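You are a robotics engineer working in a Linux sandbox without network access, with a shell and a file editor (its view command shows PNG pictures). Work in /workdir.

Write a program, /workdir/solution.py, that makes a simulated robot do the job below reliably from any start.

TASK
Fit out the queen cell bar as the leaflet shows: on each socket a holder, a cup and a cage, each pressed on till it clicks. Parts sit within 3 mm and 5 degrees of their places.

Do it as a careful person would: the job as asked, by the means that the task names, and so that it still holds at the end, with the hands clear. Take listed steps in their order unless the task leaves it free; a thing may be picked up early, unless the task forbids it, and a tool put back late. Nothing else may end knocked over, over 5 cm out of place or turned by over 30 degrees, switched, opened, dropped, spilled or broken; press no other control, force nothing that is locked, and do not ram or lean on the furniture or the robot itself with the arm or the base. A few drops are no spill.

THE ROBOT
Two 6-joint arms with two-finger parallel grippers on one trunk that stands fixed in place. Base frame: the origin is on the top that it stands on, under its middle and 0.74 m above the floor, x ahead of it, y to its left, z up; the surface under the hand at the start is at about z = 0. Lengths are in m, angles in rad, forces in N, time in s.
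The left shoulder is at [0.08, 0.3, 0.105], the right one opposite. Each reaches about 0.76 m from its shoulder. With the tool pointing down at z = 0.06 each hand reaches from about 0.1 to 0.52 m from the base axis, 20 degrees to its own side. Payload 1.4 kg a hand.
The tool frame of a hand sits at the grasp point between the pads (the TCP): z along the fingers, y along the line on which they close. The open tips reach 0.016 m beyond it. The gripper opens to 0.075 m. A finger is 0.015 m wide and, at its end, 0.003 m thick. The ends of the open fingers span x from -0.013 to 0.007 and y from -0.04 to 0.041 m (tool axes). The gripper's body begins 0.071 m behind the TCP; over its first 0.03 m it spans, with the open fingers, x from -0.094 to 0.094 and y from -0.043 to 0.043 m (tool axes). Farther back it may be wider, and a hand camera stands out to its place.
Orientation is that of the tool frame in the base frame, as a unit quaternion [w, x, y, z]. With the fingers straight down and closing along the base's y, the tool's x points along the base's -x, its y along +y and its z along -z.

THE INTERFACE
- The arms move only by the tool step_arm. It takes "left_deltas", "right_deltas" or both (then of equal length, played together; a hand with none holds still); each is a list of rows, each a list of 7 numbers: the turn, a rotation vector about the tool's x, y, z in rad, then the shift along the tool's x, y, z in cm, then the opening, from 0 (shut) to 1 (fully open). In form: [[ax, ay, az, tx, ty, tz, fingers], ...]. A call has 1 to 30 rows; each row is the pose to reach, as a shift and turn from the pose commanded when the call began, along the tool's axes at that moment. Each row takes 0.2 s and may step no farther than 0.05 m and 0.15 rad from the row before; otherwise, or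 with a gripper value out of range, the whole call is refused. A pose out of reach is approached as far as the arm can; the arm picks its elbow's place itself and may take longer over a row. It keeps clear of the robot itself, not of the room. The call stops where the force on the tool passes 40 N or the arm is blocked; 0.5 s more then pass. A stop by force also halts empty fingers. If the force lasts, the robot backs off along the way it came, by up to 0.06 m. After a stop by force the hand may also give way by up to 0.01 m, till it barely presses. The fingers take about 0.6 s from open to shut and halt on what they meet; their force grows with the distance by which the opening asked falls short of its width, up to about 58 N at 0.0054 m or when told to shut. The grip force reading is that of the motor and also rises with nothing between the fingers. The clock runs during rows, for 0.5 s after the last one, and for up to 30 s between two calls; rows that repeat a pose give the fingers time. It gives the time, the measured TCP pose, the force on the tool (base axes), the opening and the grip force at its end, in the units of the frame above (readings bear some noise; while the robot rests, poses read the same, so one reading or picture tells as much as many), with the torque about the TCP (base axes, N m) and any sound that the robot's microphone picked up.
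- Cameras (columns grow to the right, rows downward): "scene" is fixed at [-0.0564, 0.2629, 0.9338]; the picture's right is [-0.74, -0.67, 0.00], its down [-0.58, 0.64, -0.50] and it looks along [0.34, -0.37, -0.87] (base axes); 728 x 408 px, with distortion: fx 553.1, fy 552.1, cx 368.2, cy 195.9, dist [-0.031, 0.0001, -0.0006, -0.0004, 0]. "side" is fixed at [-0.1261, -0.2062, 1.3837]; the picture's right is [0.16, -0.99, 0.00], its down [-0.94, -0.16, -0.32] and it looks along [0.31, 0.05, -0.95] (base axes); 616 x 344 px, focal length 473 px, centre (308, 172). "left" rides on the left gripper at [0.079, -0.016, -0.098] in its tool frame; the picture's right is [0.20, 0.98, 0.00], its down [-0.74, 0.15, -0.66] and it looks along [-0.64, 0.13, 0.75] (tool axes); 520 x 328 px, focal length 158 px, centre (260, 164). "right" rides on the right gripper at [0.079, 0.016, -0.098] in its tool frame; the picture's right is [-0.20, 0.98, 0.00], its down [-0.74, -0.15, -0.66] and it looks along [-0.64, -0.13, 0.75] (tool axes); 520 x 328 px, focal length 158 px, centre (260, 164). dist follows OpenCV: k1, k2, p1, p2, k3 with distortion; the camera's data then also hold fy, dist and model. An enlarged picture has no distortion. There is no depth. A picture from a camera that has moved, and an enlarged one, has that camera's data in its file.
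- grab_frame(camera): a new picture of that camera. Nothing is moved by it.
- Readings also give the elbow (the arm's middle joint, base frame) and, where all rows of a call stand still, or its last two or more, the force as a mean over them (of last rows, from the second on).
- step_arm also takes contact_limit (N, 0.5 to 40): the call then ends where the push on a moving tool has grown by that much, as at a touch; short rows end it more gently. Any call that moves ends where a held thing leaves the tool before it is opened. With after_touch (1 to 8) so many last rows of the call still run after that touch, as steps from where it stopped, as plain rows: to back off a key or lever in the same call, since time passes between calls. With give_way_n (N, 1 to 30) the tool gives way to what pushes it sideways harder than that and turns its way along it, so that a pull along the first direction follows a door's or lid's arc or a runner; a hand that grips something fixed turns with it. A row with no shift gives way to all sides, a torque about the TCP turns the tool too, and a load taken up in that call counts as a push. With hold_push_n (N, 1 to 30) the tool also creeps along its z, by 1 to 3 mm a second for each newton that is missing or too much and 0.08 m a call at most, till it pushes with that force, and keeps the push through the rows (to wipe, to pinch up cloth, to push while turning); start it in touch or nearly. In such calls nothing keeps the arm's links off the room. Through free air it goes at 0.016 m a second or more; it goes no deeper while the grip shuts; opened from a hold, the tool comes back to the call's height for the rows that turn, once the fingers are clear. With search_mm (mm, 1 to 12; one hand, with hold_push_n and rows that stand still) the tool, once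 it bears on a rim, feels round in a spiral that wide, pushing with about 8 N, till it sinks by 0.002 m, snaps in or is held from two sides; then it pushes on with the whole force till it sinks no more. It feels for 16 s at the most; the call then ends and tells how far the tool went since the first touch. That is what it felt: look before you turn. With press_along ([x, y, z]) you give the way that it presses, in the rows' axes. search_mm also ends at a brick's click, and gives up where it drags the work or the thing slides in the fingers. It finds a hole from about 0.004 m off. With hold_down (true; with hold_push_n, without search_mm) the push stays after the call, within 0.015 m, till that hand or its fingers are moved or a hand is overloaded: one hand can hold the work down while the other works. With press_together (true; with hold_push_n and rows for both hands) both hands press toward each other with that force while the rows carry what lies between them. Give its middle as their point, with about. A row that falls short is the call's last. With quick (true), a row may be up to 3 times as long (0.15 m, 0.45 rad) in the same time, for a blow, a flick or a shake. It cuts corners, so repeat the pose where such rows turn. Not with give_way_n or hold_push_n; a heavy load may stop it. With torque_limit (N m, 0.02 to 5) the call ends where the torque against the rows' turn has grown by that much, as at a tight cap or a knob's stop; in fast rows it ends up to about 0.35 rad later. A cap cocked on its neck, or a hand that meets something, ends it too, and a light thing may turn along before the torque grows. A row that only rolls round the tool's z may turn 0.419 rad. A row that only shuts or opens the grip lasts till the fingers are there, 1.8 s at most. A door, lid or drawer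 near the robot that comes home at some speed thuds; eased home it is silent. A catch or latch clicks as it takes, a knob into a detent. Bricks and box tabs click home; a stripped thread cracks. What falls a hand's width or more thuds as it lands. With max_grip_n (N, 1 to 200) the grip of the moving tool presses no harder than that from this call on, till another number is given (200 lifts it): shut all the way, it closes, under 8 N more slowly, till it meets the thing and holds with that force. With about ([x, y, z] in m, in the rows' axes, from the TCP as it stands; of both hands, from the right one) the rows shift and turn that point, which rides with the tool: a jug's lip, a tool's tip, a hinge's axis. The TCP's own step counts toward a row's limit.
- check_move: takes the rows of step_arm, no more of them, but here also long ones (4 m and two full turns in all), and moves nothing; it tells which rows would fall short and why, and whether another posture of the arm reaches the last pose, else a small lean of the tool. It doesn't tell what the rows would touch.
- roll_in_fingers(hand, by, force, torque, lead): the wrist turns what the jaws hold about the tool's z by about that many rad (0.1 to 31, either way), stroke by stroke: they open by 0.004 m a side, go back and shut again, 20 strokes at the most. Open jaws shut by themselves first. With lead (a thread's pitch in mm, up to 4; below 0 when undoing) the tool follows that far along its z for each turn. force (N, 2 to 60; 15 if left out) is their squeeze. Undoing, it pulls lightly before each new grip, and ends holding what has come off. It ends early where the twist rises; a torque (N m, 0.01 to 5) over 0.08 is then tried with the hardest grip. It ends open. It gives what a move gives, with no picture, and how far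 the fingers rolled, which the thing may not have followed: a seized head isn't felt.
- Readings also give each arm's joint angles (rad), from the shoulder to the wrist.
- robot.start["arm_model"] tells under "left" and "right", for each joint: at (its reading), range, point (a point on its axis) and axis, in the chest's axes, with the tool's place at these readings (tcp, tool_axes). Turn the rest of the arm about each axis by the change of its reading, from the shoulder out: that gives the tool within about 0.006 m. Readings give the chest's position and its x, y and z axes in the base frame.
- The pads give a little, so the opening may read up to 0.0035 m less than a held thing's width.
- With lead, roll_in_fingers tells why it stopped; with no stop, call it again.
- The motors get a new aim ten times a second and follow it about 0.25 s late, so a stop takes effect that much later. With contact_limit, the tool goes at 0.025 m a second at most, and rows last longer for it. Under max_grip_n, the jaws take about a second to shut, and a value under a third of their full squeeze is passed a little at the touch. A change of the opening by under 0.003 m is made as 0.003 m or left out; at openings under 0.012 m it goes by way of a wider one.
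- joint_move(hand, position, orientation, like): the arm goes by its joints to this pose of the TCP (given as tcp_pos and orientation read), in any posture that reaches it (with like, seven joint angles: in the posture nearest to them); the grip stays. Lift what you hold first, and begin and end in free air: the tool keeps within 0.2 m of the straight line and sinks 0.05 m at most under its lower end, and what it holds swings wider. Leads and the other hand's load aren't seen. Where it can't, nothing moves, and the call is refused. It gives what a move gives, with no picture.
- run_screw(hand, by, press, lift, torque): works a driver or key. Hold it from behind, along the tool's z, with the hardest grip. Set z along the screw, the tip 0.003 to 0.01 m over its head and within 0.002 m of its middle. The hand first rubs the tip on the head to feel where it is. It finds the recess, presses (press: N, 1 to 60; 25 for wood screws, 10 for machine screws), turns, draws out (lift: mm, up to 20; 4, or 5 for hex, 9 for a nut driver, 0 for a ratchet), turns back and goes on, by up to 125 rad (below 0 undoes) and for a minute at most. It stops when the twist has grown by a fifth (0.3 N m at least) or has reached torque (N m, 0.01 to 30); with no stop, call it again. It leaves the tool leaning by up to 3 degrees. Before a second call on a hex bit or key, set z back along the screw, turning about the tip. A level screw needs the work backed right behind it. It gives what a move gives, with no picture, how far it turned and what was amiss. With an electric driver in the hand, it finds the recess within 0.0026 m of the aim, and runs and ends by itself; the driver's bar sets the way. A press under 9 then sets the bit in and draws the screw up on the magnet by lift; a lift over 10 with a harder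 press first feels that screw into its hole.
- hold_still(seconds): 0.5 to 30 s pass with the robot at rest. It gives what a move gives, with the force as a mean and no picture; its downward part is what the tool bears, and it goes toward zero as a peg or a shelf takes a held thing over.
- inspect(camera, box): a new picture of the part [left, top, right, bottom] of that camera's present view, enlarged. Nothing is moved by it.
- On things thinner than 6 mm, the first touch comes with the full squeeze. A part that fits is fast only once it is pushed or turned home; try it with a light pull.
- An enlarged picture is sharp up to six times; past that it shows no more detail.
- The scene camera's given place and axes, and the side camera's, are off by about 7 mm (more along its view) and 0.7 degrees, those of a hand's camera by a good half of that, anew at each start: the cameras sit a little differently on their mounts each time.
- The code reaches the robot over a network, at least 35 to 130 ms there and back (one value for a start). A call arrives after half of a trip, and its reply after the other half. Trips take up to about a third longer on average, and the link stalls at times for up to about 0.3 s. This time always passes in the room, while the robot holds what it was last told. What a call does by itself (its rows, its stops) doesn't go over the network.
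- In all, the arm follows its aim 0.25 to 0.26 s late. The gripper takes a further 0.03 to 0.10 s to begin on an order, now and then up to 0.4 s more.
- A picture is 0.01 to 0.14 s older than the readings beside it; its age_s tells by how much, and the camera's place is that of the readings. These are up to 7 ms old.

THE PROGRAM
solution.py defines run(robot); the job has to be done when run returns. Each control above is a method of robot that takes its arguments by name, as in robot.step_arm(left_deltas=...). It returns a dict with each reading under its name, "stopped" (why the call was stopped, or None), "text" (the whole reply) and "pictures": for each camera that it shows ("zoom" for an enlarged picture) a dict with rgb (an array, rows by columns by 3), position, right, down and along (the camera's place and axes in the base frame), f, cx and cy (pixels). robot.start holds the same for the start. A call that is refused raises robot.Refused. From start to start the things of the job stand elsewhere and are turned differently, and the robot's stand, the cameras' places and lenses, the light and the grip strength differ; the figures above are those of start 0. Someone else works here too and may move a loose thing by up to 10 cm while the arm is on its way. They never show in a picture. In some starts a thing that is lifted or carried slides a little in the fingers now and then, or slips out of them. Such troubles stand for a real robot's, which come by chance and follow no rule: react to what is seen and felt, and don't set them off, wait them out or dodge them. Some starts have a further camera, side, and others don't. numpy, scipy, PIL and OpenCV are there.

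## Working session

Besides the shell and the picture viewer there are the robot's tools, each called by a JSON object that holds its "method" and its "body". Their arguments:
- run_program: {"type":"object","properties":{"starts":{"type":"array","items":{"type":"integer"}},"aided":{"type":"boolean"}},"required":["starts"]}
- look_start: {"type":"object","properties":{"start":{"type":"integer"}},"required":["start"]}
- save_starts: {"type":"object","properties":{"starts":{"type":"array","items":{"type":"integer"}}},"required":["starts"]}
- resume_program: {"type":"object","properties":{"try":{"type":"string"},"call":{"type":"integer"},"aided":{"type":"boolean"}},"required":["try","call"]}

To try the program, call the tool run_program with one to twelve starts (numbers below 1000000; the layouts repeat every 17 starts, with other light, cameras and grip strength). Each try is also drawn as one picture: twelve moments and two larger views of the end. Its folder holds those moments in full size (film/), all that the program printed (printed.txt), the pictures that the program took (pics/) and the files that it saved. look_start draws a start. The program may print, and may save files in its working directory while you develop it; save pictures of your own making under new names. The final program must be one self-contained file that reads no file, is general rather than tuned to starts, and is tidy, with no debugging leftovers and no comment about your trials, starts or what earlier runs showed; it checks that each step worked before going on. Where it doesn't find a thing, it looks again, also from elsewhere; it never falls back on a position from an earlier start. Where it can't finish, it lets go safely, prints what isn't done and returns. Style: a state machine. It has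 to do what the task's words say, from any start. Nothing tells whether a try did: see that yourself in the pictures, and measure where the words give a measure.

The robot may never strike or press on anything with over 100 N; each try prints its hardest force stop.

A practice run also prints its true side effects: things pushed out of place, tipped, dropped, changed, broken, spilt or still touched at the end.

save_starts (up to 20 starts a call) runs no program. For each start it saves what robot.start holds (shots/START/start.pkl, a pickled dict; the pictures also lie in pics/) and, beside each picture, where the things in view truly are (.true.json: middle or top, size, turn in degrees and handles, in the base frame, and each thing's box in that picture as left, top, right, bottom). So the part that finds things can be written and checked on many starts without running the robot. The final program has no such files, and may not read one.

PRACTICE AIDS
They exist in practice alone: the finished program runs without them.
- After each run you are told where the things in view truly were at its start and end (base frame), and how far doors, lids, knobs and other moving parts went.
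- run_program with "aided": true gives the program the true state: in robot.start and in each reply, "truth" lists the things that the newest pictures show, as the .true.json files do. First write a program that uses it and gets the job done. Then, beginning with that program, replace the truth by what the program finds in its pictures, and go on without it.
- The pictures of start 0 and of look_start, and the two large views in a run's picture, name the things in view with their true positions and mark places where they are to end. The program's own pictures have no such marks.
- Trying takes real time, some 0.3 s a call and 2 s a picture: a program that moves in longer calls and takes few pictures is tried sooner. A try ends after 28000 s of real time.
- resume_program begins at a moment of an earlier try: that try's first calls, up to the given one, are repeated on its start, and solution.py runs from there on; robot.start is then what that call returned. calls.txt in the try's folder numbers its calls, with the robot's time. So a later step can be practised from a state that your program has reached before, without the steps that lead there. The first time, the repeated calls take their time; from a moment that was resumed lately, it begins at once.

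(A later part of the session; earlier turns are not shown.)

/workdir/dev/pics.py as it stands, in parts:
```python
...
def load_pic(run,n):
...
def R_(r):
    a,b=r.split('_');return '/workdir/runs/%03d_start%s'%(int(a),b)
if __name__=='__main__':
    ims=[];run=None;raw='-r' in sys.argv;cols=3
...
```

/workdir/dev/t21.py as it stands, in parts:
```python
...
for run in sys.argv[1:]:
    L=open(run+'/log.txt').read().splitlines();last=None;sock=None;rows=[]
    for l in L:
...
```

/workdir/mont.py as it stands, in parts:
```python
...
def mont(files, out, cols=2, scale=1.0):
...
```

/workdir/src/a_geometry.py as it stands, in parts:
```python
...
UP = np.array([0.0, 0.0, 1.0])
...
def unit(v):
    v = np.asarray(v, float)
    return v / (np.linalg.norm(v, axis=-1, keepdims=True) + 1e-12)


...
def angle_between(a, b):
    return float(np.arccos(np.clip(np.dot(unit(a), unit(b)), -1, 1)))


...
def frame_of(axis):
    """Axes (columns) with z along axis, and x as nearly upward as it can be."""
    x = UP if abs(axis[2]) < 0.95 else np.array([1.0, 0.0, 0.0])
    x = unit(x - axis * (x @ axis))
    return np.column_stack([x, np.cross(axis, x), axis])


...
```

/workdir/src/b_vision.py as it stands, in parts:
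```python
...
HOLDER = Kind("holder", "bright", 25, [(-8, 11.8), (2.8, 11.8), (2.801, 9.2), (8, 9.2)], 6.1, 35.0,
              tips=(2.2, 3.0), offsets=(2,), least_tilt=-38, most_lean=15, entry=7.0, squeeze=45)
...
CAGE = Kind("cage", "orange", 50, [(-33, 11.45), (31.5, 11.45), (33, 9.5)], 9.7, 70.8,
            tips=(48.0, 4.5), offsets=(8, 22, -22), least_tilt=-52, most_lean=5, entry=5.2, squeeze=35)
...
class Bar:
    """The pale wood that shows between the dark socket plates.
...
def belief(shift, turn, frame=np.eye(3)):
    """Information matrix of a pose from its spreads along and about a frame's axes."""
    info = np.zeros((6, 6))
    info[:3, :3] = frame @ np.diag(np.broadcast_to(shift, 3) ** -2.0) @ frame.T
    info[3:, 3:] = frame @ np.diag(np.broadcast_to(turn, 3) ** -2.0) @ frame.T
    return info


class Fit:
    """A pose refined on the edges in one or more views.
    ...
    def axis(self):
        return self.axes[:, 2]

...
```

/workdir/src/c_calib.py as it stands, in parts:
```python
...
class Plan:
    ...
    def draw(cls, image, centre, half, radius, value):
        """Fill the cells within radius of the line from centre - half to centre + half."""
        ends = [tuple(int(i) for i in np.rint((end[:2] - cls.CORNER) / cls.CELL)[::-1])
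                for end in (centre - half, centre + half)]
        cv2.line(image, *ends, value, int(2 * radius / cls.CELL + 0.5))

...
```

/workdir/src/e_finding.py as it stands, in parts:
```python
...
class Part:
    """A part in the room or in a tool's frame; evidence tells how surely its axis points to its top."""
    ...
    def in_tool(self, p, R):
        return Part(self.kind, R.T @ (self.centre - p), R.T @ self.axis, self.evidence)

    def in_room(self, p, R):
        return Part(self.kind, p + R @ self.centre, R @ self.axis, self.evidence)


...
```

```bash
cd /workdir/dev; cat > episodes.py <<'E'
from pics import *
import re
def episodes(run):
    "yields dict(kind, follow n, held [n...], rows) from a log"
    out=[];cur=None;lastf=None;sock=None;lasth=None;lasts=None
    for l in open(run+'/log.txt'):
        m=re.match(r'  (follow|held|site) #(\d+)',l)
        if m:
            n=int(m.group(2))
            if m.group(1)=='follow': lastf=n;cur=None
            elif m.group(1)=='held':
                if cur is None: cur=dict(follow=lastf,held=[],marks=[],pressed=None);out.append(cur)
                cur['held'].append(n);lasth=n
            else: lasts=n
        m=re.match(r'  PLAN.* s(\d)$',l)
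        if m: sock=int(m.group(1))
        m=re.match(r'  >(\w+) (\w+) .*TRUE \[(.*)\] tilt (\d+)',l)
        if m and cur and m.group(1)!='seated': cur['marks'].append((m.group(1),lasth,lasts,sock,np.array(m.group(3).split(),float),int(m.group(4))))
        if l.startswith('[press]') and cur and cur['pressed'] is None: cur['pressed']=lasth
    return out
def anchor(run,e):
    v,d=load_pic(run,e['follow']);h=Part(d['shape'],d['centre'],d['axes'][:,2]).in_tool(v.tcp,v.tool)
    h.centre[1]=0
    if abs(h.axis[1])<.7: h.axis=unit(h.axis*[1,0,1])
    return h
RUNS=[R_(r) for r in('12_0','12_1','12_4','12_7','15_7')]
if __name__=='__main__':
  for run in RUNS:
    for e in episodes(run):
        if not e['marks']: continue
        h=anchor(run,e);s=''
        for tag,nh,ns,sock,T,tilt in e['marks']:
            if nh>(e['pressed'] or 1e9): break
            v,d=load_pic(run,nh);_,ds=load_pic(run,ns)
            p=h.in_room(v.tcp,v.tool);seat=ds['centre']+UP*(h.kind.seat-Bar.TOP)
            err=v.tool.T@((p.centre-seat)*1e3-T);old=v.tool.T@((d['centre']-seat)*1e3-T)
            s+=' | %s t%.0f/%d'%(np.round(err,1),np.degrees(angle_between(p.axis,ds['axes'][:,2])),tilt)
        print(run[-8:],e['follow'],h.kind.name,re.sub(' +',' ',s)[:150])
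E
python3 episodes.py
```

```text
2_start0 4 holder  | [-0.5 -0.1 0. ] t1/1 | [-0.4 0.4 0.1] t1/0
2_start0 22 holder  | [-1.5 -0.6 0.9] t3/2 | [-1.2 -0.1 0.6] t3/3 | [-0.8 -0.8 0.6] t3/3 | [-1. -0.7 0.7] t3/3
2_start1 4 holder  | [-0.6 -0.3 0.6] t1/0 | [-0.7 -0.2 0.8] t1/1
2_start1 25 holder  | [-0.3 -0.6 1.1] t1/2 | [-1. -0.3 1. ] t1/2
2_start1 46 holder  | [-0.7 -0.8 1.4] t0/0 | [-1.3 0. 1. ] t1/0
2_start1 64 holder  | [-1.3 -0.4 0.5] t0/0 | [-1.2 0.1 0.8] t1/0
2_start1 110 holder  | [-1.4 -1. 1.2] t0/0 | [-1. -0.1 1.1] t0/0 | [-1.3 -0.1 1.4] t0/0
2_start4 4 holder  | [-0.3 0. -0. ] t2/1 | [-0.3 -0.1 0.3] t2/0
2_start4 111 holder  | [0.5 0.3 1.1] t3/3 | [ 0.4 -0.1 0.5] t3/2 | [ 0.7 -0.2 1.2] t3/2 | [ 0.9 -0.3 0.9] t3/2 | [ 0.2 -0.2 0.9] t3/2
2_start4 165 holder  | [0. 0.8 1. ] t4/0 | [-0.7 0.8 1.1] t4/0 | [0.2 0.4 0.9] t4/0
2_start7 4 holder  | [-0.8 -0.3 0.4] t1/1 | [-1. -0.2 0.5] t0/1
2_start7 21 holder  | [-1.5 0.4 0.8] t0/1 | [-1.4 0.2 1.2] t0/0
2_start7 39 holder  | [-1.1 0.4 0.9] t0/0 | [-1.6 0.2 1.3] t0/0
2_start7 57 holder  | [-1.3 0.6 0.7] t0/1 | [-1.3 1. 1.1] t1/1
2_start7 77 holder  | [-0.5 0.7 0.6] t1/0 | [-0.4 0.1 0.2] t1/1
2_start7 136 cup  | [ 0.6 1. -1.2] t1/1 | [ 0.1 0.3 -0.7] t1/1
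2_start7 164 cup  | [-0.2 -0.4 -1. ] t5/4 | [-0.5 -0.2 -0.2] t2/2 | [-0.4 -0.9 0.3] t2/1 | [-0.9 -0.9 0.3] t2/1 | [-1.1 -0. -0.2] t3/3
2_start7 204 cup  | [-0.9 0. -1.5] t0/1 | [-0.7 0.9 -1.4] t1/1
2_start7 236 cup  | [-1.3 0.4 0.7] t2/3 | [-1. 0.6 0.2] t1/2
2_start7 264 cup  | [-0.4 -0.3 -0.7] t2/1 | [-0.5 0.1 -0. ] t3/3 | [-1.1 0.6 0.1] t3/2 | [-1.3 0.6 -0.4] t3/2
2_start7 293 cage  | [ 1.9 0.1 -0.4] t1/1 | [ 1.2 -0.5 -0.9] t1/1 | [ 1.7 0.1 -0.6] t1/1 | [ 2. -0.5 -0.9] t1/0
2_start7 361 cage  | [ 0.3 0.2 -0.7] t1/0 | [ 0.1 0.3 -0.1] t2/1 | [ 0.9 -0.3 -0.1] t1/0 | [ 0.7 -0.3 -0.4] t1/0 | [ 0.7 -0.1 -0.4] t2/0
2_start7 435 cage  | [ 0.2 0.7 -0.6] t1/0 | [ 0.7 0.5 -1.1] t1/0 | [ 0.3 -0. -0.9] t1/0 | [ 0.4 0.1 -0.8] t1/0 | [ 0.9 0.5 -0.6] t1/0
2_start7 501 cage  | [ 0.3 0.2 -0.1] t1/1 | [-0. 0.2 -0.6] t1/0 | [ 0.5 0.8 -0.7] t1/0 | [ 0.9 0.3 -0.7] t1/0 | [ 0.4 0.1 -0.5] t1/0
2_start7 563 cage  | [ 0.6 0.5 -0.4] t1/0 | [-0.3 0.3 -0.2] t2/0 | [-0.2 0.3 -0.1] t2/0 | [-0.2 1.1 -0. ] t2/0 | [ 0.5 1.2 -0. ] t2/0
2_start7 641 cage  | [-1.6 -0.8 0.8] t2/2 | [-0.7 -0.4 0.7] t5/5
2_start7 699 cage  | [-1. -0.1 -0.2] t2/2 | [-1.3 0.7 0. ] t3/4 | [-0.8 -0.2 -0.8] t4/4
2_start7 766 cage  | [-0.5 0.4 -0.5] t1/1 | [-1.4 0.2 -0.5] t1/1 | [-1.4 0.1 -0.2] t1/1 | [-0.9 -0.2 0. ] t1/1
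2_start7 822 cage  | [-1.5 0.2 -0.1] t1/1 | [-1.1 0.3 -0.2] t2/1
2_start7 890 cage  | [-2.1 0.2 -0.2] t1/1 | [-1.8 -0.2 0.3] t3/3
2_start7 950 cage  | [-1.5 0.2 -0.3] t3/2 | [-1.2 -0.2 -0.1] t3/3 | [-1.2 -0.3 0.2] t3/3 | [-1.9 0. -0.6] t3/3 | [-1.1 -0.2 -0.6] t3/3
2_start7 1010 cage  | [-0.2 0.3 0.8] t1/1 | [-0.7 -0.4 -0.2] t2/1 | [-0.7 -0.1 0. ] t2/1
2_start7 1066 cage  | [-0.9 -0.2 -0.2] t2/1 | [-1.9 -0.1 0.5] t2/1 | [-1.8 0.2 0.2] t2/1
2_start7 1130 cage  | [-1.8 0. 0.1] t2/2 | [-1.2 -0.3 0. ] t2/2 | [-1.1 0.2 0.2] t2/2 | [-1.2 0.2 -0.6] t2/2 | [-2. 0.2 -0.3] t2/2
2_start7 1192 cage  | [ 1.2 -0.1 0.4] t1/0 | [1.1 0.6 0.1] t1/0 | [1.3 0. 0.4] t1/0 | [0.8 0.7 0.2] t1/0 | [ 1. -0.3 -0. ] t1/0
2_start7 1272 cage  | [ 0.3 0.4 -0.1] t1/0 | [ 0.7 -0.1 0.5] t0/0 | [ 0.3 -0. -0.1] t1/0
2_start7 1334 cage  | [ 0.7 0.1 -0.3] t1/0 | [1.4 0.2 0.1] t1/0 | [1.2 0.2 0. ] t1/0 | [ 1.2 -0.1 -0. ] t1/0 | [ 1.3 -0.3 -0.1] t1/0
2_start7 1398 cage  | [1. 0. 0.6] t1/0 | [ 1.2 -0.3 -0.1] t1/0 | [ 0.8 -0. 0.9] t1/0 | [ 0.8 -0.1 0.8] t1/0 | [ 0.7 -0.3 0.8] t1/0
2_start7 1460 cage  | [-1.8 -0. 0.4] t0/1 | [-1.9 -0.7 0.7] t0/1
2_start7 1520 cage  | [-2.8 -0.3 -0. ] t2/3 | [-1.4 -0.2 0.3] t6/7 | [-1.5 -0.5 0. ] t6/7 | [-1.4 -0.2 0.8] t6/7
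2_start7 1578 cage  | [-2.3 1. 0.6] t2/3 | [-1.4 -0.1 -0.3] t7/8 | [-1.7 0.3 0.5] t5/6 | [-0.8 0. -0.3] t8/9 | [-0.9 -0.3 -0.2] t5/6
2_start7 1618 cage  | [-2. 0.1 0.2] t0/1 | [-2. 0.5 -0.1] t0/1
2_start7 1653 cage  | [-1.9 1. 0.5] t0/1 | [-1.7 1.1 -0.4] t0/2 | [-1.2 1.1 -0.4] t0/2 | [-1.9 0.4 0.3] t0/1
5_start7 306 cage  | [-0.8 0.2 -0.4] t1/1 | [-0.5 0.1 -0. ] t0/1
```

```bash
cd /workdir; for r in 0 1 4 7; do echo start $r; awk '/^\[press/{s=""} /touch \[/{s=$0} />touched (holder|cup)/{on=1; sub(/.*TRUE/,"");t=$0; p=""} /^  push/{if(on){match($0,/\[[^]]*\]/); x=substr($0,RSTART+1,RLENGTH-2); n=split(x,a," "); p=p" "$2":"a[3]}} /> *(stuck|clicked) (holder|cup)/{k=$1" "$2; sub(/.*TRUE/,""); sub(/.*touch \[/,"",s); sub(/\].*/,"",s); print k, "T"s, "|", t, "|", p, "|", $0; on=0}' runs/012_start$r/log.txt | sed 's/  */ /g' | head -14; done
```

```text
start 0
>clicked holder T 0. -3.87 -5.66 -6.65 -6.92 | [-1. -0. 5.] tilt 1 | 10:1.17 15:-2.26 | [-0. -0. 0.] tilt 1
>stuck holder T 0. -1.86 -5.12 -7.56 -8.81 -9.26 | [-5. 1. 7.] tilt 3 | 10:0.06 15:-1.48 20:-3.66 25:-6.7 30:-9.25 | [-7. 0. 3.] tilt 25
>stuck holder T 0. -2.4 -5.58 -8.25 -11.07 | [-4. 1. 6.] tilt 26 | 10:-3.22 15:-3.92 20:-4.81 25:-7.45 30:-8.98 | [-4. 0. 4.] tilt 26
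>stuck holder T 0. -2.71 -4.7 -5.83 -6.53 | [-0. 0. 6.] tilt 1 | 10:1.14 15:-1.75 20:-3.13 25:-3.98 30:-4.99 | [-0. 0. 2.] tilt 2
start 1
>clicked holder T 0. -2.25 -4.54 -5.6 -6.57 -7.3 | [-0. -0. 5.] tilt 1 | 10:1.71 15:-1.8 | [-0. -0. 0.] tilt 0
>stuck holder T 0. -3.1 -6.8 -8.47 -8.47 | [-5. 1. 7.] tilt 2 | 10:0.36 15:-0.29 20:-4.43 25:-7.19 30:-9.45 | [-8. 1. 3.] tilt 26
>clicked holder T 0. -2.71 -4.31 -5.52 -6.49 -7.22 | [-1. 0. 4.] tilt 2 | 10:1.56 15:-2.23 | [-1. 0. 0.] tilt 1
>clicked holder T 0. -2.19 -4.11 -4.98 -6.34 -7.55 -8.02 | [-1. 0. 3.] tilt 1 | 10:1.15 15:-2.15 | [-1. 0. 0.] tilt 1
>clicked holder T 0. -2.55 -4.42 -5.71 -6.19 | [-0. 1. 5.] tilt 1 | 10:2.52 15:0.49 20:-2.17 | [-0. 1. 0.] tilt 1
start 4
>clicked holder T 0. -2.83 -4.09 -4.81 | [-1. -0. 5.] tilt 1 | 10:1.71 15:-2.28 | [-0. -0. 0.] tilt 1
>stuck holder T 0. -0.27 -1.97 -3.71 -4.2 -4.46 | [-0. -5. 8.] tilt 2 | 10:3.84 15:2.81 20:0.22 25:-4.32 30:-8.48 | [-0. -5. 7.] tilt 1
>clicked holder T 0. -4.8 -5.3 -6.5 | [-0. -1. 6.] tilt 2 | 10:1.95 15:-2.81 | [-0. 0. 1.] tilt 2
>clicked holder T 0. -3.2 -4.54 -5.67 -6.37 | [-0. 0. 5.] tilt 0 | 10:2.34 15:-2.23 | [-0. 0. 0.] tilt 0
start 7
>clicked holder T 0. -3.19 -4.59 -5.21 -5.88 | [-1. -0. 5.] tilt 1 | 10:2.07 15:-1.61 | [-1. -0. 0.] tilt 1
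>clicked holder T 0. -2.59 -4.6 -5.8 -6.37 | [-1. 0. 5.] tilt 4 | 10:2.78 15:-1.61 | [-1. 0. 0.] tilt 4
>clicked holder T 0. -3.02 -4.9 -5.18 -5.66 | [-1. -1. 5.] tilt 3 | 10:1.73 15:-2.27 | [-1. -1. 0.] tilt 2
>clicked holder T 0. -3.31 -4.66 -5.71 -6.39 | [-0. -1. 5.] tilt 1 | 10:1.07 15:-2.57 | [-0. -1. 0.] tilt 0
>clicked holder T 0. -2.97 -4.97 -5.63 -6.62 | [-1. -0. 5.] tilt 1 | 10:1.88 15:-2.17 | [-0. -0. 0.] tilt 0
>clicked cup T 0. -2.54 -2.57 -5.65 -5.58 -5.58 | [-1. -1. 2.] tilt 0 | 10:2.42 15:1.04 | [-0. -1. 0.] tilt 1
>clicked cup T 0. -2.21 -4.45 -5.01 -4.29 | [-0. -0. 2.] tilt 3 | 10:1.43 15:0.92 20:-2.43 | [-1. -0. 0.] tilt 3
>clicked cup T 0. -2.02 -5.04 -5.04 -5.48 | [-0. -0. 1.] tilt 1 | 10:2.94 15:1.88 | [-0. -0. 0.] tilt 0
>clicked cup T 0. -2.35 -5.4 -7.43 -7.5 -7.86 | [-1. 0. 1.] tilt 2 | 10:0.85 15:-0.53 | [-1. 0. 0.] tilt 2
>clicked cup T 0. -1.92 -4.1 -6.93 -7.37 -7.42 | [-1. -1. 1.] tilt 3 | 10:0.21 15:-1.65 | [-1. 0. 0.] tilt 3
```

```bash
cd /workdir/dev; cat > t27.py <<'E'
from episodes import *
def slide_fit(view,h,slide=.003,turn=.04):
    p,R=view.tcp,view.tool;part=h.in_room(p,R);pad=p+R@[0,0,.009]
    modes=np.array([np.r_[-UP*slide,0,0,0],np.r_[np.cross(R[:,1],part.centre-pad),R[:,1]]*turn])
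    cov=modes.T@modes+np.linalg.inv(belief([.0003,.0006,.0003],[.012,.002,.012],R))
    fit=Fit([view],h.kind,part.centre,frame_of(part.axis),np.linalg.inv(cov),reach=.001)
    return fit,Part(h.kind,fit.centre,fit.axis).in_tool(p,R)
if __name__=='__main__':
  from collections import defaultdict
  A=defaultdict(list)
  for run in RUNS:
    for e in episodes(run):
        h=anchor(run,e);s=''
        for n in [n for n in e['held'] if n<=(e['pressed'] or 1e9)][:5]:
            v,d=load_pic(run,n);fit,g=slide_fit(v,h)
            dc=(g.centre-h.centre)*1e3;dg=np.degrees(np.cross(h.axis,g.axis)[1])
            s+=' | %.1f %.1f %.1f g%.1f s%.2f'%(*dc,dg,fit.support);A[h.kind.name].append([*dc,dg,fit.support])
        if h.kind is not CAGE or e['follow']<500 or e['follow']>1500: print(run[-8:],e['follow'],h.kind.name,'%d'%np.degrees(np.arctan2(h.axis[0],-h.axis[2])),s)
  for k,a in A.items(): print(k,len(a),np.median(a,0),np.std(a,0))
E
python3 t27.py
```

```text
2_start0 4 holder 0  | -0.1 0.1 -0.2 g-0.3 s0.52 | -0.1 0.1 -0.2 g-0.3 s0.52 | -0.2 0.1 0.1 g-0.3 s0.59 | -0.2 0.1 0.0 g-0.2 s0.59 | -0.2 0.1 0.0 g-0.2 s0.60
2_start0 22 holder 0  | -0.1 0.1 0.2 g-0.0 s0.48 | -0.1 0.1 0.2 g0.0 s0.53 | -0.1 0.1 0.1 g-0.0 s0.59 | -0.2 0.1 0.3 g0.2 s0.56 | -0.1 0.1 0.3 g0.2 s0.56
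2_start0 84 holder 0  | -0.2 0.1 0.4 g-0.0 s0.74 | -0.1 0.0 0.1 g-0.2 s0.79 | -0.1 0.0 0.1 g-0.2 s0.73 | -0.2 -0.0 0.1 g-0.3 s0.75 | -0.2 -0.0 0.1 g-0.3 s0.75
2_start0 107 holder 0  | -0.3 0.2 0.1 g-0.9 s0.77 | -0.2 0.0 -0.0 g-1.6 s0.56 | -0.2 0.1 -0.0 g-1.3 s0.59 | -0.4 0.1 0.2 g1.6 s0.71 | -0.4 0.1 0.2 g1.3 s0.63
2_start0 333 holder -14  | -0.2 0.1 -0.1 g0.1 s0.56 | -0.2 0.1 -0.1 g0.1 s0.56 | -0.2 0.1 -0.3 g0.1 s0.48 | -0.2 0.1 -0.3 g0.1 s0.48 | -0.2 0.1 -0.1 g0.1 s0.61
2_start1 4 holder 0  | 0.0 -0.0 -0.3 g-0.4 s0.64 | -0.2 -0.1 0.1 g-0.1 s0.72 | -0.2 -0.1 0.1 g-0.0 s0.75 | -0.2 -0.1 -0.0 g-0.1 s0.70
2_start1 25 holder 0  | -0.3 0.0 -0.4 g-0.8 s0.52 | -0.3 0.0 -0.4 g-0.8 s0.52 | -0.5 -0.1 -0.0 g-0.7 s0.65 | -0.5 -0.1 -0.0 g-0.6 s0.66 | -0.5 -0.1 -0.0 g-0.6 s0.67
2_start1 46 holder 0  | -0.2 -0.1 0.1 g-0.2 s0.81 | -0.3 -0.1 0.2 g-0.2 s0.70 | -0.3 -0.1 0.2 g-0.2 s0.73 | -0.3 -0.1 0.2 g-0.1 s0.80
2_start1 64 holder 0  | -0.1 -0.0 -0.2 g-0.8 s0.46 | -0.4 -0.1 0.3 g-0.6 s0.69 | -0.4 -0.1 0.2 g-0.6 s0.69 | -0.4 -0.1 0.2 g-0.5 s0.75
2_start1 82 holder 16  | -0.0 -0.0 0.0 g-0.1 s0.68 | -0.2 -0.0 -0.0 g-3.1 s0.74
2_start1 91 holder -151  | 0.2 -0.0 -0.2 g-0.1 s0.91 | 0.1 1.3 0.2 g-1.8 s0.18 | 0.1 1.3 0.2 g-1.8 s0.18
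2_start1 103 holder 0  | -0.0 0.0 -0.4 g-0.3 s0.51 | -0.0 0.0 -0.4 g-0.3 s0.51 | -0.3 0.1 0.1 g-0.2 s0.71
2_start1 110 holder 0  | -0.1 -0.1 0.3 g-0.0 s0.74 | -0.0 -0.1 0.2 g-0.1 s0.67 | -0.1 -0.1 0.3 g-0.0 s0.66 | -0.1 -0.1 0.3 g-0.0 s0.74 | -0.1 -0.1 0.3 g0.1 s0.60
2_start1 129 holder 149  | 0.0 -0.0 -0.3 g0.3 s0.69 | -1.5 -0.6 2.7 g-0.2 s0.81
2_start1 136 holder 150  | -0.1 -0.2 -0.4 g0.5 s0.54 | -0.1 -0.2 -0.4 g0.5 s0.54 | -2.1 -0.6 3.3 g-0.8 s0.78 | -0.8 -0.2 0.9 g-2.3 s0.87
2_start4 4 holder 0  | -0.1 -0.0 -0.1 g-0.1 s0.53 | -0.1 -0.0 -0.1 g-0.1 s0.53 | -0.3 -0.1 0.1 g0.0 s0.66 | -0.3 -0.1 0.1 g0.0 s0.66 | -0.2 -0.0 0.0 g-0.0 s0.61
2_start4 111 holder 0  | 0.1 0.1 0.2 g-1.0 s0.54 | 0.1 0.1 0.2 g-1.0 s0.54 | -0.0 0.1 0.5 g-0.9 s0.68 | -0.1 0.1 0.6 g-0.7 s0.73 | -0.1 0.1 0.6 g-0.7 s0.72
2_start4 165 holder 1  | -0.4 -0.1 -0.1 g-0.6 s0.68 | -0.3 -0.1 0.1 g-2.6 s0.53 | -0.4 -0.2 0.2 g-2.7 s0.63 | -0.4 -0.1 0.2 g-2.6 s0.59 | -0.4 -0.1 0.1 g-2.6 s0.65
2_start4 184 holder -151  | -0.1 0.1 -0.4 g-0.3 s0.98 | -0.8 -0.8 -0.3 g-3.9 s0.54
2_start7 4 holder 0  | 0.0 -0.1 -0.4 g-0.6 s0.59 | -0.2 -0.0 0.2 g-0.4 s0.66 | -0.2 -0.1 0.1 g-0.5 s0.69 | -0.2 -0.0 0.2 g-0.4 s0.70
2_start7 21 holder 0  | 0.1 -0.1 -0.1 g-0.4 s0.53 | 0.1 -0.1 -0.1 g-0.4 s0.53 | -0.2 -0.0 0.6 g-0.1 s0.65 | -0.1 -0.0 0.4 g-0.3 s0.61 | -0.2 0.0 0.5 g-0.2 s0.66
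2_start7 39 holder 0  | 0.0 -0.1 -0.2 g-0.5 s0.52 | 0.0 -0.1 -0.2 g-0.5 s0.52 | -0.2 -0.1 0.3 g-0.4 s0.67 | -0.2 -0.0 0.3 g-0.2 s0.67 | -0.2 -0.1 0.2 g-0.2 s0.71
2_start7 57 holder 1  | -0.1 -0.1 -0.3 g-0.2 s0.49 | -0.1 -0.1 -0.3 g-0.2 s0.49 | -0.3 -0.0 0.1 g0.0 s0.74 | -0.4 0.0 0.3 g0.1 s0.71 | -0.3 0.0 0.2 g0.1 s0.73
2_start7 77 holder 0  | -0.2 -0.2 -0.3 g-0.7 s0.51 | -0.2 -0.2 -0.3 g-0.7 s0.51 | -0.4 -0.1 0.1 g-0.6 s0.68 | -0.4 -0.1 0.2 g-0.7 s0.64 | -0.4 -0.1 0.1 g-0.6 s0.68
2_start7 113 cup 44  | 0.1 0.3 0.3 g-0.8 s0.62 | 0.7 0.4 -0.4 g-0.0 s1.00
2_start7 120 cup 77  | -0.0 0.3 -0.1 g-0.5 s0.59 | -0.0 0.3 -0.0 g-0.6 s0.57
2_start7 126 cup 46  | -0.2 -0.4 0.2 g-4.1 s0.56 | -1.9 -0.3 2.0 g-1.5 s0.97 | -2.0 -0.2 2.2 g-1.5 s1.00 | -1.9 -0.2 2.0 g-1.4 s0.97
2_start7 136 cup 0  | -0.2 -0.4 -0.6 g-1.1 s1.00 | -0.1 -0.4 -0.7 g-0.8 s0.97 | -0.2 -0.4 -0.7 g-1.1 s1.00 | -0.1 -0.4 -0.7 g-0.9 s1.00
2_start7 157 cup -91  | 0.4 -0.3 0.4 g-0.5 s1.00 | 0.3 -0.3 0.5 g-0.3 s0.97
2_start7 164 cup 0  | 0.5 0.0 1.3 g3.2 s1.00 | 0.6 0.0 1.2 g3.3 s1.00 | 0.7 0.0 1.2 g3.2 s0.94 | 0.5 0.1 0.4 g3.3 s1.00 | 0.6 0.1 0.4 g3.6 s1.00
2_start7 191 cup -90  | 0.4 -0.3 -0.8 g-0.3 s1.00 | 0.3 -0.3 -0.7 g-0.2 s1.00
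2_start7 197 cup 45  | -0.6 -0.8 0.5 g-11.8 s0.59 | 2.5 0.6 -2.4 g3.2 s0.55 | 1.9 0.7 -1.6 g3.5 s0.45
2_start7 204 cup 0  | 0.1 -0.2 0.1 g0.5 s1.00 | 0.2 -0.2 0.0 g1.0 s0.72 | 0.1 -0.2 0.1 g0.8 s0.87 | 0.2 -0.2 0.0 g0.9 s1.00
2_start7 223 cup -90  | 0.3 -0.2 -0.5 g-0.5 s1.00 | 0.3 -0.2 -0.5 g-0.5 s1.00
2_start7 229 cup 45  | 0.1 -0.3 0.0 g0.6 s0.55 | -1.0 -0.2 1.6 g0.0 s1.00 | -0.9 -0.3 1.4 g0.2 s0.97
2_start7 236 cup 0  | 0.0 -0.2 -0.3 g0.1 s1.00 | -0.0 -0.2 -0.2 g-0.1 s1.00 | 0.0 -0.2 -0.2 g0.1 s0.94 | 0.1 -0.2 -0.3 g0.4 s1.00
2_start7 256 cup -51  | 0.1 -0.5 -0.7 g0.0 s0.98 | -0.2 -0.1 -0.2 g0.2 s0.25 | -0.2 -0.1 -0.2 g0.2 s0.25 | -0.3 -0.1 -0.4 g0.1 s0.58
2_start7 264 cup 0  | 0.1 -0.0 -0.1 g0.5 s1.00 | 0.1 -0.0 -0.1 g0.8 s1.00 | 0.1 -0.1 -0.1 g0.6 s0.94 | 0.1 -0.0 -0.1 g0.5 s1.00 | 0.1 -0.1 -0.2 g0.9 s1.00
2_start7 287 cage 46  | 0.1 0.2 0.3 g0.2 s1.00 | 0.1 0.1 0.5 g0.1 s0.94
2_start7 293 cage 0  | -0.5 0.3 -0.3 g-0.4 s0.99 | -0.6 0.2 -0.1 g-0.7 s0.95 | -0.5 0.2 -0.4 g-0.6 s0.94 | -0.5 0.2 -0.4 g-0.5 s0.87 | -0.5 0.2 -0.3 g-0.5 s0.92
2_start7 361 cage -1  | 0.2 0.2 -0.8 g0.8 s0.79 | 0.0 0.2 0.1 g0.1 s0.85 | 0.0 0.2 -0.1 g0.2 s0.94 | -0.0 0.2 0.0 g0.2 s0.86 | -0.0 0.2 0.0 g0.2 s0.92
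2_start7 435 cage -1  | -0.1 0.4 0.6 g-0.2 s0.78 | -0.0 0.3 -0.1 g0.3 s0.95 | 0.0 0.3 -0.1 g0.4 s0.95 | 0.0 0.3 -0.2 g0.5 s0.92 | 0.0 0.3 -0.2 g0.5 s0.94
2_start7 1520 cage -1  | 0.3 0.0 0.4 g0.6 s0.99 | 0.4 0.0 0.1 g0.7 s0.81 | 0.3 0.0 0.5 g0.4 s0.82 | 0.4 -0.0 0.2 g0.5 s0.81 | 0.3 0.0 0.4 g0.4 s0.78
2_start7 1578 cage -1  | 0.2 -0.0 0.3 g0.5 s0.99 | 0.2 -0.0 0.3 g0.3 s0.83 | 0.1 -0.0 0.5 g0.2 s0.81 | 0.1 -0.0 0.3 g0.3 s0.80 | 0.2 -0.0 0.3 g0.2 s0.82
2_start7 1612 cage 43  | -0.0 -0.0 -0.1 g-0.5 s0.97 | 0.0 -0.0 -0.2 g-0.5 s0.99
2_start7 1618 cage -1  | 0.4 -0.1 0.4 g0.8 s1.00 | 0.4 -0.1 0.1 g0.6 s0.92 | 0.4 -0.1 0.4 g0.5 s0.76 | 0.3 -0.1 0.5 g0.5 s0.79
2_start7 1647 cage 47  | -0.3 -0.2 -0.1 g-0.3 s0.98 | -0.6 -0.1 0.4 g-0.4 s0.93
2_start7 1653 cage -1  | -0.0 -0.3 -0.1 g0.1 s0.97 | -0.0 -0.3 0.0 g0.0 s0.99 | -0.0 -0.3 -0.0 g-0.0 s0.91 | -0.1 -0.2 0.1 g0.0 s0.95 | -0.1 -0.2 0.0 g0.0 s0.91
2_start7 1698 cage -81  | 0.4 0.4 -0.2 g0.3 s0.96
5_start7 287 cage -112  | -0.1 -0.2 -0.4 g0.1 s0.96 | -0.2 -0.1 -0.3 g0.0 s0.99
5_start7 294 cage -90  | 0.0 -0.3 -0.6 g0.6 s0.96 | 0.0 -0.3 -0.7 g0.9 s0.94
5_start7 300 cage 45  | -0.4 -0.1 -0.2 g0.2 s0.97 | -0.7 -0.0 0.3 g0.0 s0.98
5_start7 306 cage -1  | -0.1 -0.1 -0.6 g-0.0 s1.00 | -0.1 -0.1 -0.6 g-0.0 s0.97 | -0.1 -0.1 -0.6 g-0.1 s0.92 | -0.2 -0.1 -0.5 g-0.1 s0.92
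holder 102 [-0.2  -0.03  0.11 -0.26  0.65] [0.28 0.23 0.48 0.81 0.12]
cup 46 [ 0.08 -0.22 -0.1   0.07  1.  ] [0.76 0.27 0.88 2.35 0.22]
cage 127 [-0.1   0.16 -0.08  0.05  0.84] [0.2  0.19 0.38 0.29 0.09]
```

```bash
cd /workdir/dev; cat > t28.py <<'E'
from episodes import *
import sys
ims=[]
for r,n in(('12_7',20),('12_7',21),('12_7',22),('12_1',45),('12_1',46),('12_1',47)):
    v,d=load_pic(R_(r),n);it=[(d['shape'],d['centre'],d['axes'])]
    ims.append(np.vstack([draw(v,it,2,230),draw(v,[(HOLDER,d['centre'],d['axes'],[Part(CAGE,v.place*.5+d['centre']*.5,unit(v.place-d['centre']))])],2,230)]))
    print(d['tag'],v.f)
mont(ims[1:3]+ims[4:],'../v/a.png',4,1)
E
python3 t28.py; grep -n "tilt 1[78][0-9]" ../runs/012_start[14]/log.txt | cut -c1-150 | grep -i "seen\|follow"
```

```text
follow 942.5
follow 942.5
held 942.5
follow 942.5
follow 942.5
held 942.5
../runs/012_start1/log.txt:260:  UNSEEN #95 [ 166.   -200.45   11.8 ] moved [0. 0. 0.] turned 0 ev 1.50 was 1.50 face [-1.    1.02  0.06] TRUE-est [  
../runs/012_start1/log.txt:356:  seen #126 [ 169.08 -224.93   10.47] moved [-0.61  2.63 -0.08] turned 0 ev 1.00 was 1.00 face [-1.   15.66  0.18] TRUE
../runs/012_start1/log.txt:358:  follow #127 sup 0.94 n 94 [ 169.02 -224.06   10.24] tool [13.81  1.17 30.62] gamma 150.0 side 0.3 gap 35.6 TRUE-est [
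../runs/012_start1/log.txt:359:  follow #128 sup 0.73 n 100 [ 169.2  -223.75   10.06] tool [ 2.77  0.23 11.82] gamma 149.9 side -0.1 gap 35.6 TRUE-est
../runs/012_start1/log.txt:360:  follow #129 sup 0.68 n 100 [ 169.25 -223.75   10.05] tool [ 2.74  0.26 11.85] gamma 149.8 side -0.2 gap 35.6 TRUE-est
../runs/012_start1/log.txt:371:  UNSEEN #132 [ 134.9  -452.62   11.8 ] moved [0. 0. 0.] turned 0 ev 1.50 was 1.50 face [ 1.   26.42  0.45] TRUE-est [-
../runs/012_start1/log.txt:390:  seen #133 [ 116.71 -448.24    9.9 ] moved [ 2.71 -2.11 -0.94] turned 1 ev 1.00 was 1.00 face [-1.   15.82  0.14] TRUE
../runs/012_start1/log.txt:392:  follow #134 sup 0.94 n 95 [ 118.62 -448.67    9.97] tool [13.48  1.03 29.77] gamma 149.9 side 0.2 gap 36.0 TRUE-est [
../runs/012_start1/log.txt:393:  follow #135 sup 0.70 n 100 [ 119.12 -449.09    9.39] tool [ 2.29 -0.25 12.42] gamma 150.1 side -0.0 gap 36.0 TRUE-est
../runs/012_start1/log.txt:394:  follow #136 sup 0.70 n 100 [ 119.1  -449.11    9.39] tool [ 2.27 -0.24 12.44] gamma 150.1 side -0.1 gap 36.0 TRUE-est
../runs/012_start4/log.txt:582:  UNSEEN #187 [ 137.78 -169.69   11.8 ] moved [0. 0. 0.] turned 0 ev 1.50 was 1.50 face [1.   0.39 0.04] TRUE-est [  3.
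../runs/012_start4/log.txt:606:  seen #188 [ 137.97 -197.87   11.54] moved [-2.95  0.69 -0.39] turned 1 ev 1.00 was 1.00 face [-1.   16.5   0.18] TRUE
../runs/012_start4/log.txt:608:  follow #189 sup 0.99 n 94 [ 138.56 -198.37   11.54] tool [15.3   0.48 33.1 ] gamma 149.9 side 0.1 gap 36.0 TRUE-est [
```

View /workdir/v/a.png

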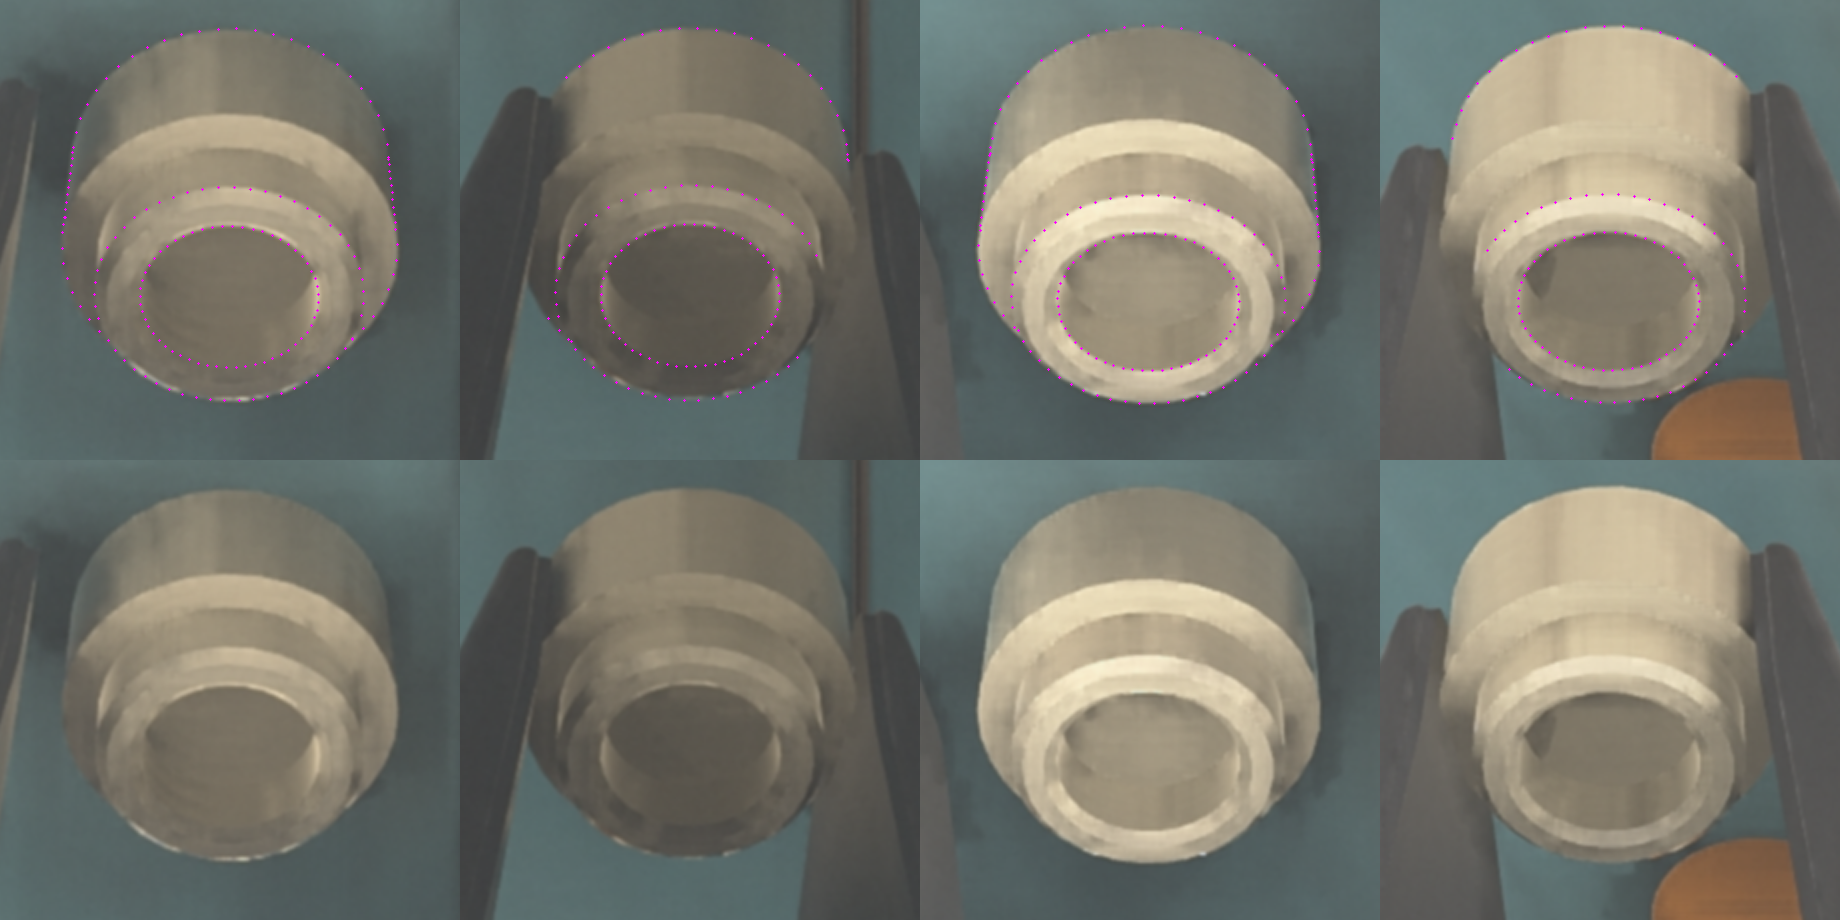

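```bash
cd /workdir/dev; grep -h "UNSEEN" ../runs/012_start7/log.txt | sed 's/  */ /g' | cut -c1-60,100-170 | head -20; for r in 0 1 4; do echo $r; grep -h "SEEN\|  seen" ../runs/012_start$r/log.txt | sed 's/  */ /g; s/moved.*turned/turned/; s/face.*TRUE/TRUE/' | cut -c1-130| head -24; done;  python3 pics.py 12_1 95 126 127 132 133 12_4 187 188 12_1 128 129 -r c3
```

```text
 UNSEEN #93 [343.25 533.25 5.98] moved [0. 0. 0.] turned 0 eRUE-est [-2.61 0.25 0.02] tilt 90
 UNSEEN #95 [344.94 533.99 3.44] moved [0. 0. 0.] turned 0 eRUE-est [-4.3 -0.49 2.56] tilt 90
 UNSEEN #131 [305.69 276.54 7.2 ] moved [0. 0. 0.] turned 0 TRUE-est [-2.05 1.96 -0.2 ] tilt 0
 UNSEEN #132 [163.72 -30.88 10. ] moved [0. 0. 0.] turned 0 TRUE-est [ 0.91 -1.61 -3. ] tilt 0
 UNSEEN #160 [306.32 275.83 5.9 ] moved [0. 0. 0.] turned 0 TRUE-est [-6.68 0.67 0.1 ] tilt 90
 UNSEEN #184 [301.14 277. 3.74] moved [0. 0. 0.] turned 0 evUE-est [-1.5 -0.49 2.26] tilt 90
 UNSEEN #185 [301.5 275.65 4.42] moved [0. 0. 0.] turned 0 eRUE-est [-1.86 0.86 1.58] tilt 90
 UNSEEN #186 [301.39 276.39 5.81] moved [0. 0. 0.] turned 0 TRUE-est [-1.75 0.12 0.19] tilt 90
0
 seen #1 [ 421.45 -162.83 5.51] turned 2 ev 1.00 was 1.00 TRUE-est [-1.93 -3.76 2.49] tilt 0
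 seen #19 [302.89 -24.61 8.04] turned 2 ev 1.00 was 1.00 TRUE-est [ 0.63 -4.98 -0.04] tilt 0
 seen #74 [357.01 175.68 4.53] turned 179 ev 1.00 was 1.00 TRUE-est [-2.49 -0.28 3.47] tilt 0
 seen #75 [455.73 58.75 2.4 ] turned 179 ev 1.00 was 1.00 TRUE-est [-3.21 1.66 5.6 ] tilt 0
 UNSEEN #76 [ 186.9 -112.75 8. ] turned 0 ev 1.50 was 1.50 TRUE-est [-14.38 36.16 4. ] tilt 122
 seen #77 [357.56 173.41 3.94] turned 180 ev 1.00 was 1.00 TRUE-est [-3.04 1.99 4.06] tilt 0
 seen #78 [454.28 58.3 0.98] turned 179 ev 1.00 was 1.00 TRUE-est [-1.76 2.11 7.02] tilt 0
 seen #79 [537.21 95.59 -0.2 ] turned 178 ev 1.00 was 1.00 TRUE-est [-1.69 2.82 8.2 ] tilt 0
 UNSEEN #80 [174.05 -77.3 13.07] turned 0 ev 1.00 was 1.00 TRUE-est [-1.53 0.7 -1.07] tilt 122
 seen #81 [357.92 174.21 8.11] turned 1 ev 1.00 was 1.00 TRUE-est [-3.4 1.2 -0.11] tilt 0
 seen #104 [ 138.2 -106.91 10.61] turned 2 ev 1.00 was 1.50 TRUE-est [-1.68 -2.69 -2.61] tilt 0
 seen #330 [ 135.83 -176.49 10.06] turned 1 ev 1.00 was 1.50 TRUE-est [-1.31 -0.1 -2.06] tilt 0
1
 seen #1 [ 330.85 -151.65 7.24] turned 3 ev 1.00 was 1.00 TRUE-est [-3.41 -3.69 0.76] tilt 0
 UNSEEN #18 [294.38 69.99 8.36] turned 0 ev 1.00 was 1.00 TRUE-est [62.06 -2.32 -0.36] tilt 0
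 seen #19 [244.59 192.44 5.04] turned 179 ev 1.00 was 1.00 TRUE-est [-1.15 1.23 2.96] tilt 0
 seen #20 [325.55 143.41 4.01] turned 178 ev 1.00 was 1.00 TRUE-est [-1.11 1.26 3.99] tilt 0
 seen #21 [356.36 66. 3.39] turned 179 ev 1.00 was 1.00 TRUE-est [0.08 1.66 4.61] tilt 0
 seen #22 [ 468.21 -118.53 6.44] turned 1 ev 1.00 was 1.00 TRUE-est [-3.77 -0.81 1.56] tilt 0
 seen #43 [ 304.53 -117.91 7.44] turned 1 ev 1.00 was 1.50 TRUE-est [-2.09 -1.43 0.56] tilt 0
 seen #60 [355.89 70.18 6.35] turned 179 ev 1.00 was 0.50 TRUE-est [ 0.55 -2.52 1.65] tilt 0
 seen #61 [354.65 70.33 7.73] turned 2 ev 1.00 was 0.50 TRUE-est [ 1.79 -2.67 0.27] tilt 0
 seen #78 [321.93 145.01 6.92] turned 178 ev 1.00 was 0.50 TRUE-est [ 2.51 -0.34 1.08] tilt 0
 seen #79 [322.9 146.63 9.54] turned 2 ev 1.00 was 0.50 TRUE-est [ 1.54 -1.96 -1.54] tilt 0
 seen #85 [ 165.43 -232.74 10.66] turned 1 ev 1.00 was 1.50 TRUE-est [-2.99 1.41 -2.66] tilt 0
 seen #87 [ 164.24 -231.95 6.14] turned 179 ev 1.00 was 1.50 TRUE-est [-1.8 0.61 1.86] tilt 0
 seen #88 [ 166.17 -229.91 5.96] turned 1 ev 1.00 was 0.50 TRUE-est [-3.73 -1.42 2.04] tilt 0
 UNSEEN #95 [ 166. -200.45 11.8 ] turned 0 ev 1.50 was 1.50 TRUE-est [ 1.44 -24.88 -3.8 ] tilt 180
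 seen #96 [244.64 192.55 5. ] turned 180 ev 1.00 was 1.00 TRUE-est [-1.2 1.11 3. ] tilt 0
 seen #97 [244.04 193.68 8.93] turned 180 ev 1.00 was 0.50 TRUE-est [-0.6 -0.02 -0.93] tilt 0
 seen #98 [244.9 192.56 5.21] turned 180 ev 1.00 was 0.50 TRUE-est [-1.46 1.11 2.79] tilt 0
 seen #99 [243.9 193.88 8.64] turned 180 ev 1.00 was 0.50 TRUE-est [-0.46 -0.21 -0.64] tilt 0
 seen #100 [244.82 192.18 7.89] turned 5 ev 1.00 was 0.50 TRUE-est [-1.38 1.49 0.11] tilt 0
 seen #107 [ 166.72 -110.19 9.16] turned 1 ev 1.00 was 1.50 TRUE-est [-0.28 -1.14 -1.16] tilt 0
 seen #126 [ 169.08 -224.93 10.47] turned 0 ev 1.00 was 1.00 TRUE-est [-1.64 -0.4 -2.47] tilt 180
 UNSEEN #132 [ 134.9 -452.62 11.8 ] turned 0 ev 1.50 was 1.50 TRUE-est [-23.46 9.28 -3.8 ] tilt 180
 seen #133 [ 116.71 -448.24 9.9 ] turned 1 ev 1.00 was 1.00 TRUE-est [-5.27 4.9 -1.9 ] tilt 180
4
 seen #1 [355.22 36.42 5.45] turned 1 ev 1.00 was 1.00 TRUE-est [ 1.18 -1.06 2.55] tilt 0
 seen #20 [242.79 156.99 3.27] turned 179 ev 1.00 was 1.00 TRUE-est [-2.39 3.37 4.73] tilt 0
 seen #21 [434.23 55.79 -1.54] turned 179 ev 1.00 was 1.00 TRUE-est [0.17 5.57 9.54] tilt 0
 seen #22 [465.52 155.26 -1.25] turned 179 ev 1.00 was 1.00 TRUE-est [-0.12 6.1 9.25] tilt 0
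 seen #23 [76.75 11.07 12.37] turned 1 ev 1.00 was 1.00 TRUE-est [-0.35 0.28 -4.37] tilt 0
 seen #25 [76.1 11.15 12.11] turned 1 ev 1.00 was 1.00 TRUE-est [ 0.3 0.21 -4.11] tilt 0
 seen #26 [77.04 12.12 5.73] turned 178 ev 1.00 was 1.00 TRUE-est [-0.64 -0.76 2.27] tilt 0
 seen #27 [432.74 62.86 4.43] turned 179 ev 1.00 was 0.50 TRUE-est [ 1.66 -1.5 3.57] tilt 0
 seen #28 [435.31 57.58 -0.91] turned 179 ev 1.00 was 0.50 TRUE-est [-0.91 3.78 8.91] tilt 0
 seen #29 [433.7 57.99 3.67] turned 180 ev 1.00 was 0.50 TRUE-est [0.7 3.37 4.33] tilt 0
 seen #30 [433.57 54.48 -1.44] turned 180 ev 1.00 was 0.50 TRUE-est [0.83 6.88 9.44] tilt 0
 seen #31 [433.28 56.88 3.66] turned 179 ev 1.00 was 0.50 TRUE-est [1.12 4.47 4.34] tilt 0
 seen #32 [433.02 53.56 -1.28] turned 180 ev 1.00 was 0.50 TRUE-est [1.38 7.8 9.28] tilt 0
 seen #33 [432.89 56.32 3.77] turned 179 ev 1.00 was 0.50 TRUE-est [1.51 5.03 4.23] tilt 0
 seen #34 [434.04 54.99 -1.71] turned 180 ev 1.00 was 0.50 TRUE-est [0.36 6.37 9.71] tilt 0
 seen #35 [433.78 58.06 3.46] turned 180 ev 1.00 was 0.50 TRUE-est [0.62 3.3 4.54] tilt 0
 seen #36 [433.66 54.96 -1.37] turned 179 ev 1.00 was 0.50 TRUE-est [0.74 6.39 9.37] tilt 0
 seen #37 [433.58 57.48 3.53] turned 179 ev 1.00 was 0.50 TRUE-est [0.82 3.87 4.47] tilt 0
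 seen #38 [433.38 54.32 -1.69] turned 179 ev 1.00 was 0.50 TRUE-est [1.02 7.04 9.69] tilt 0
 seen #39 [432.82 56.3 3.92] turned 180 ev 1.00 was 0.50 TRUE-est [1.58 5.05 4.08] tilt 0
 seen #40 [434.37 55.84 -1.72] turned 180 ev 1.00 was 0.50 TRUE-est [0.03 5.51 9.72] tilt 0
 seen #41 [433.9 57.99 3.4 ] turned 179 ev 1.00 was 0.50 TRUE-est [0.5 3.36 4.6 ] tilt 0
 seen #42 [433.63 54.48 -1.44] turned 179 ev 1.00 was 0.50 TRUE-est [0.77 6.87 9.44] tilt 0
 seen #43 [433.28 57.26 3.66] turned 179 ev 1.00 was 0.50 TRUE-est [1.12 4.09 4.34] tilt 0
```

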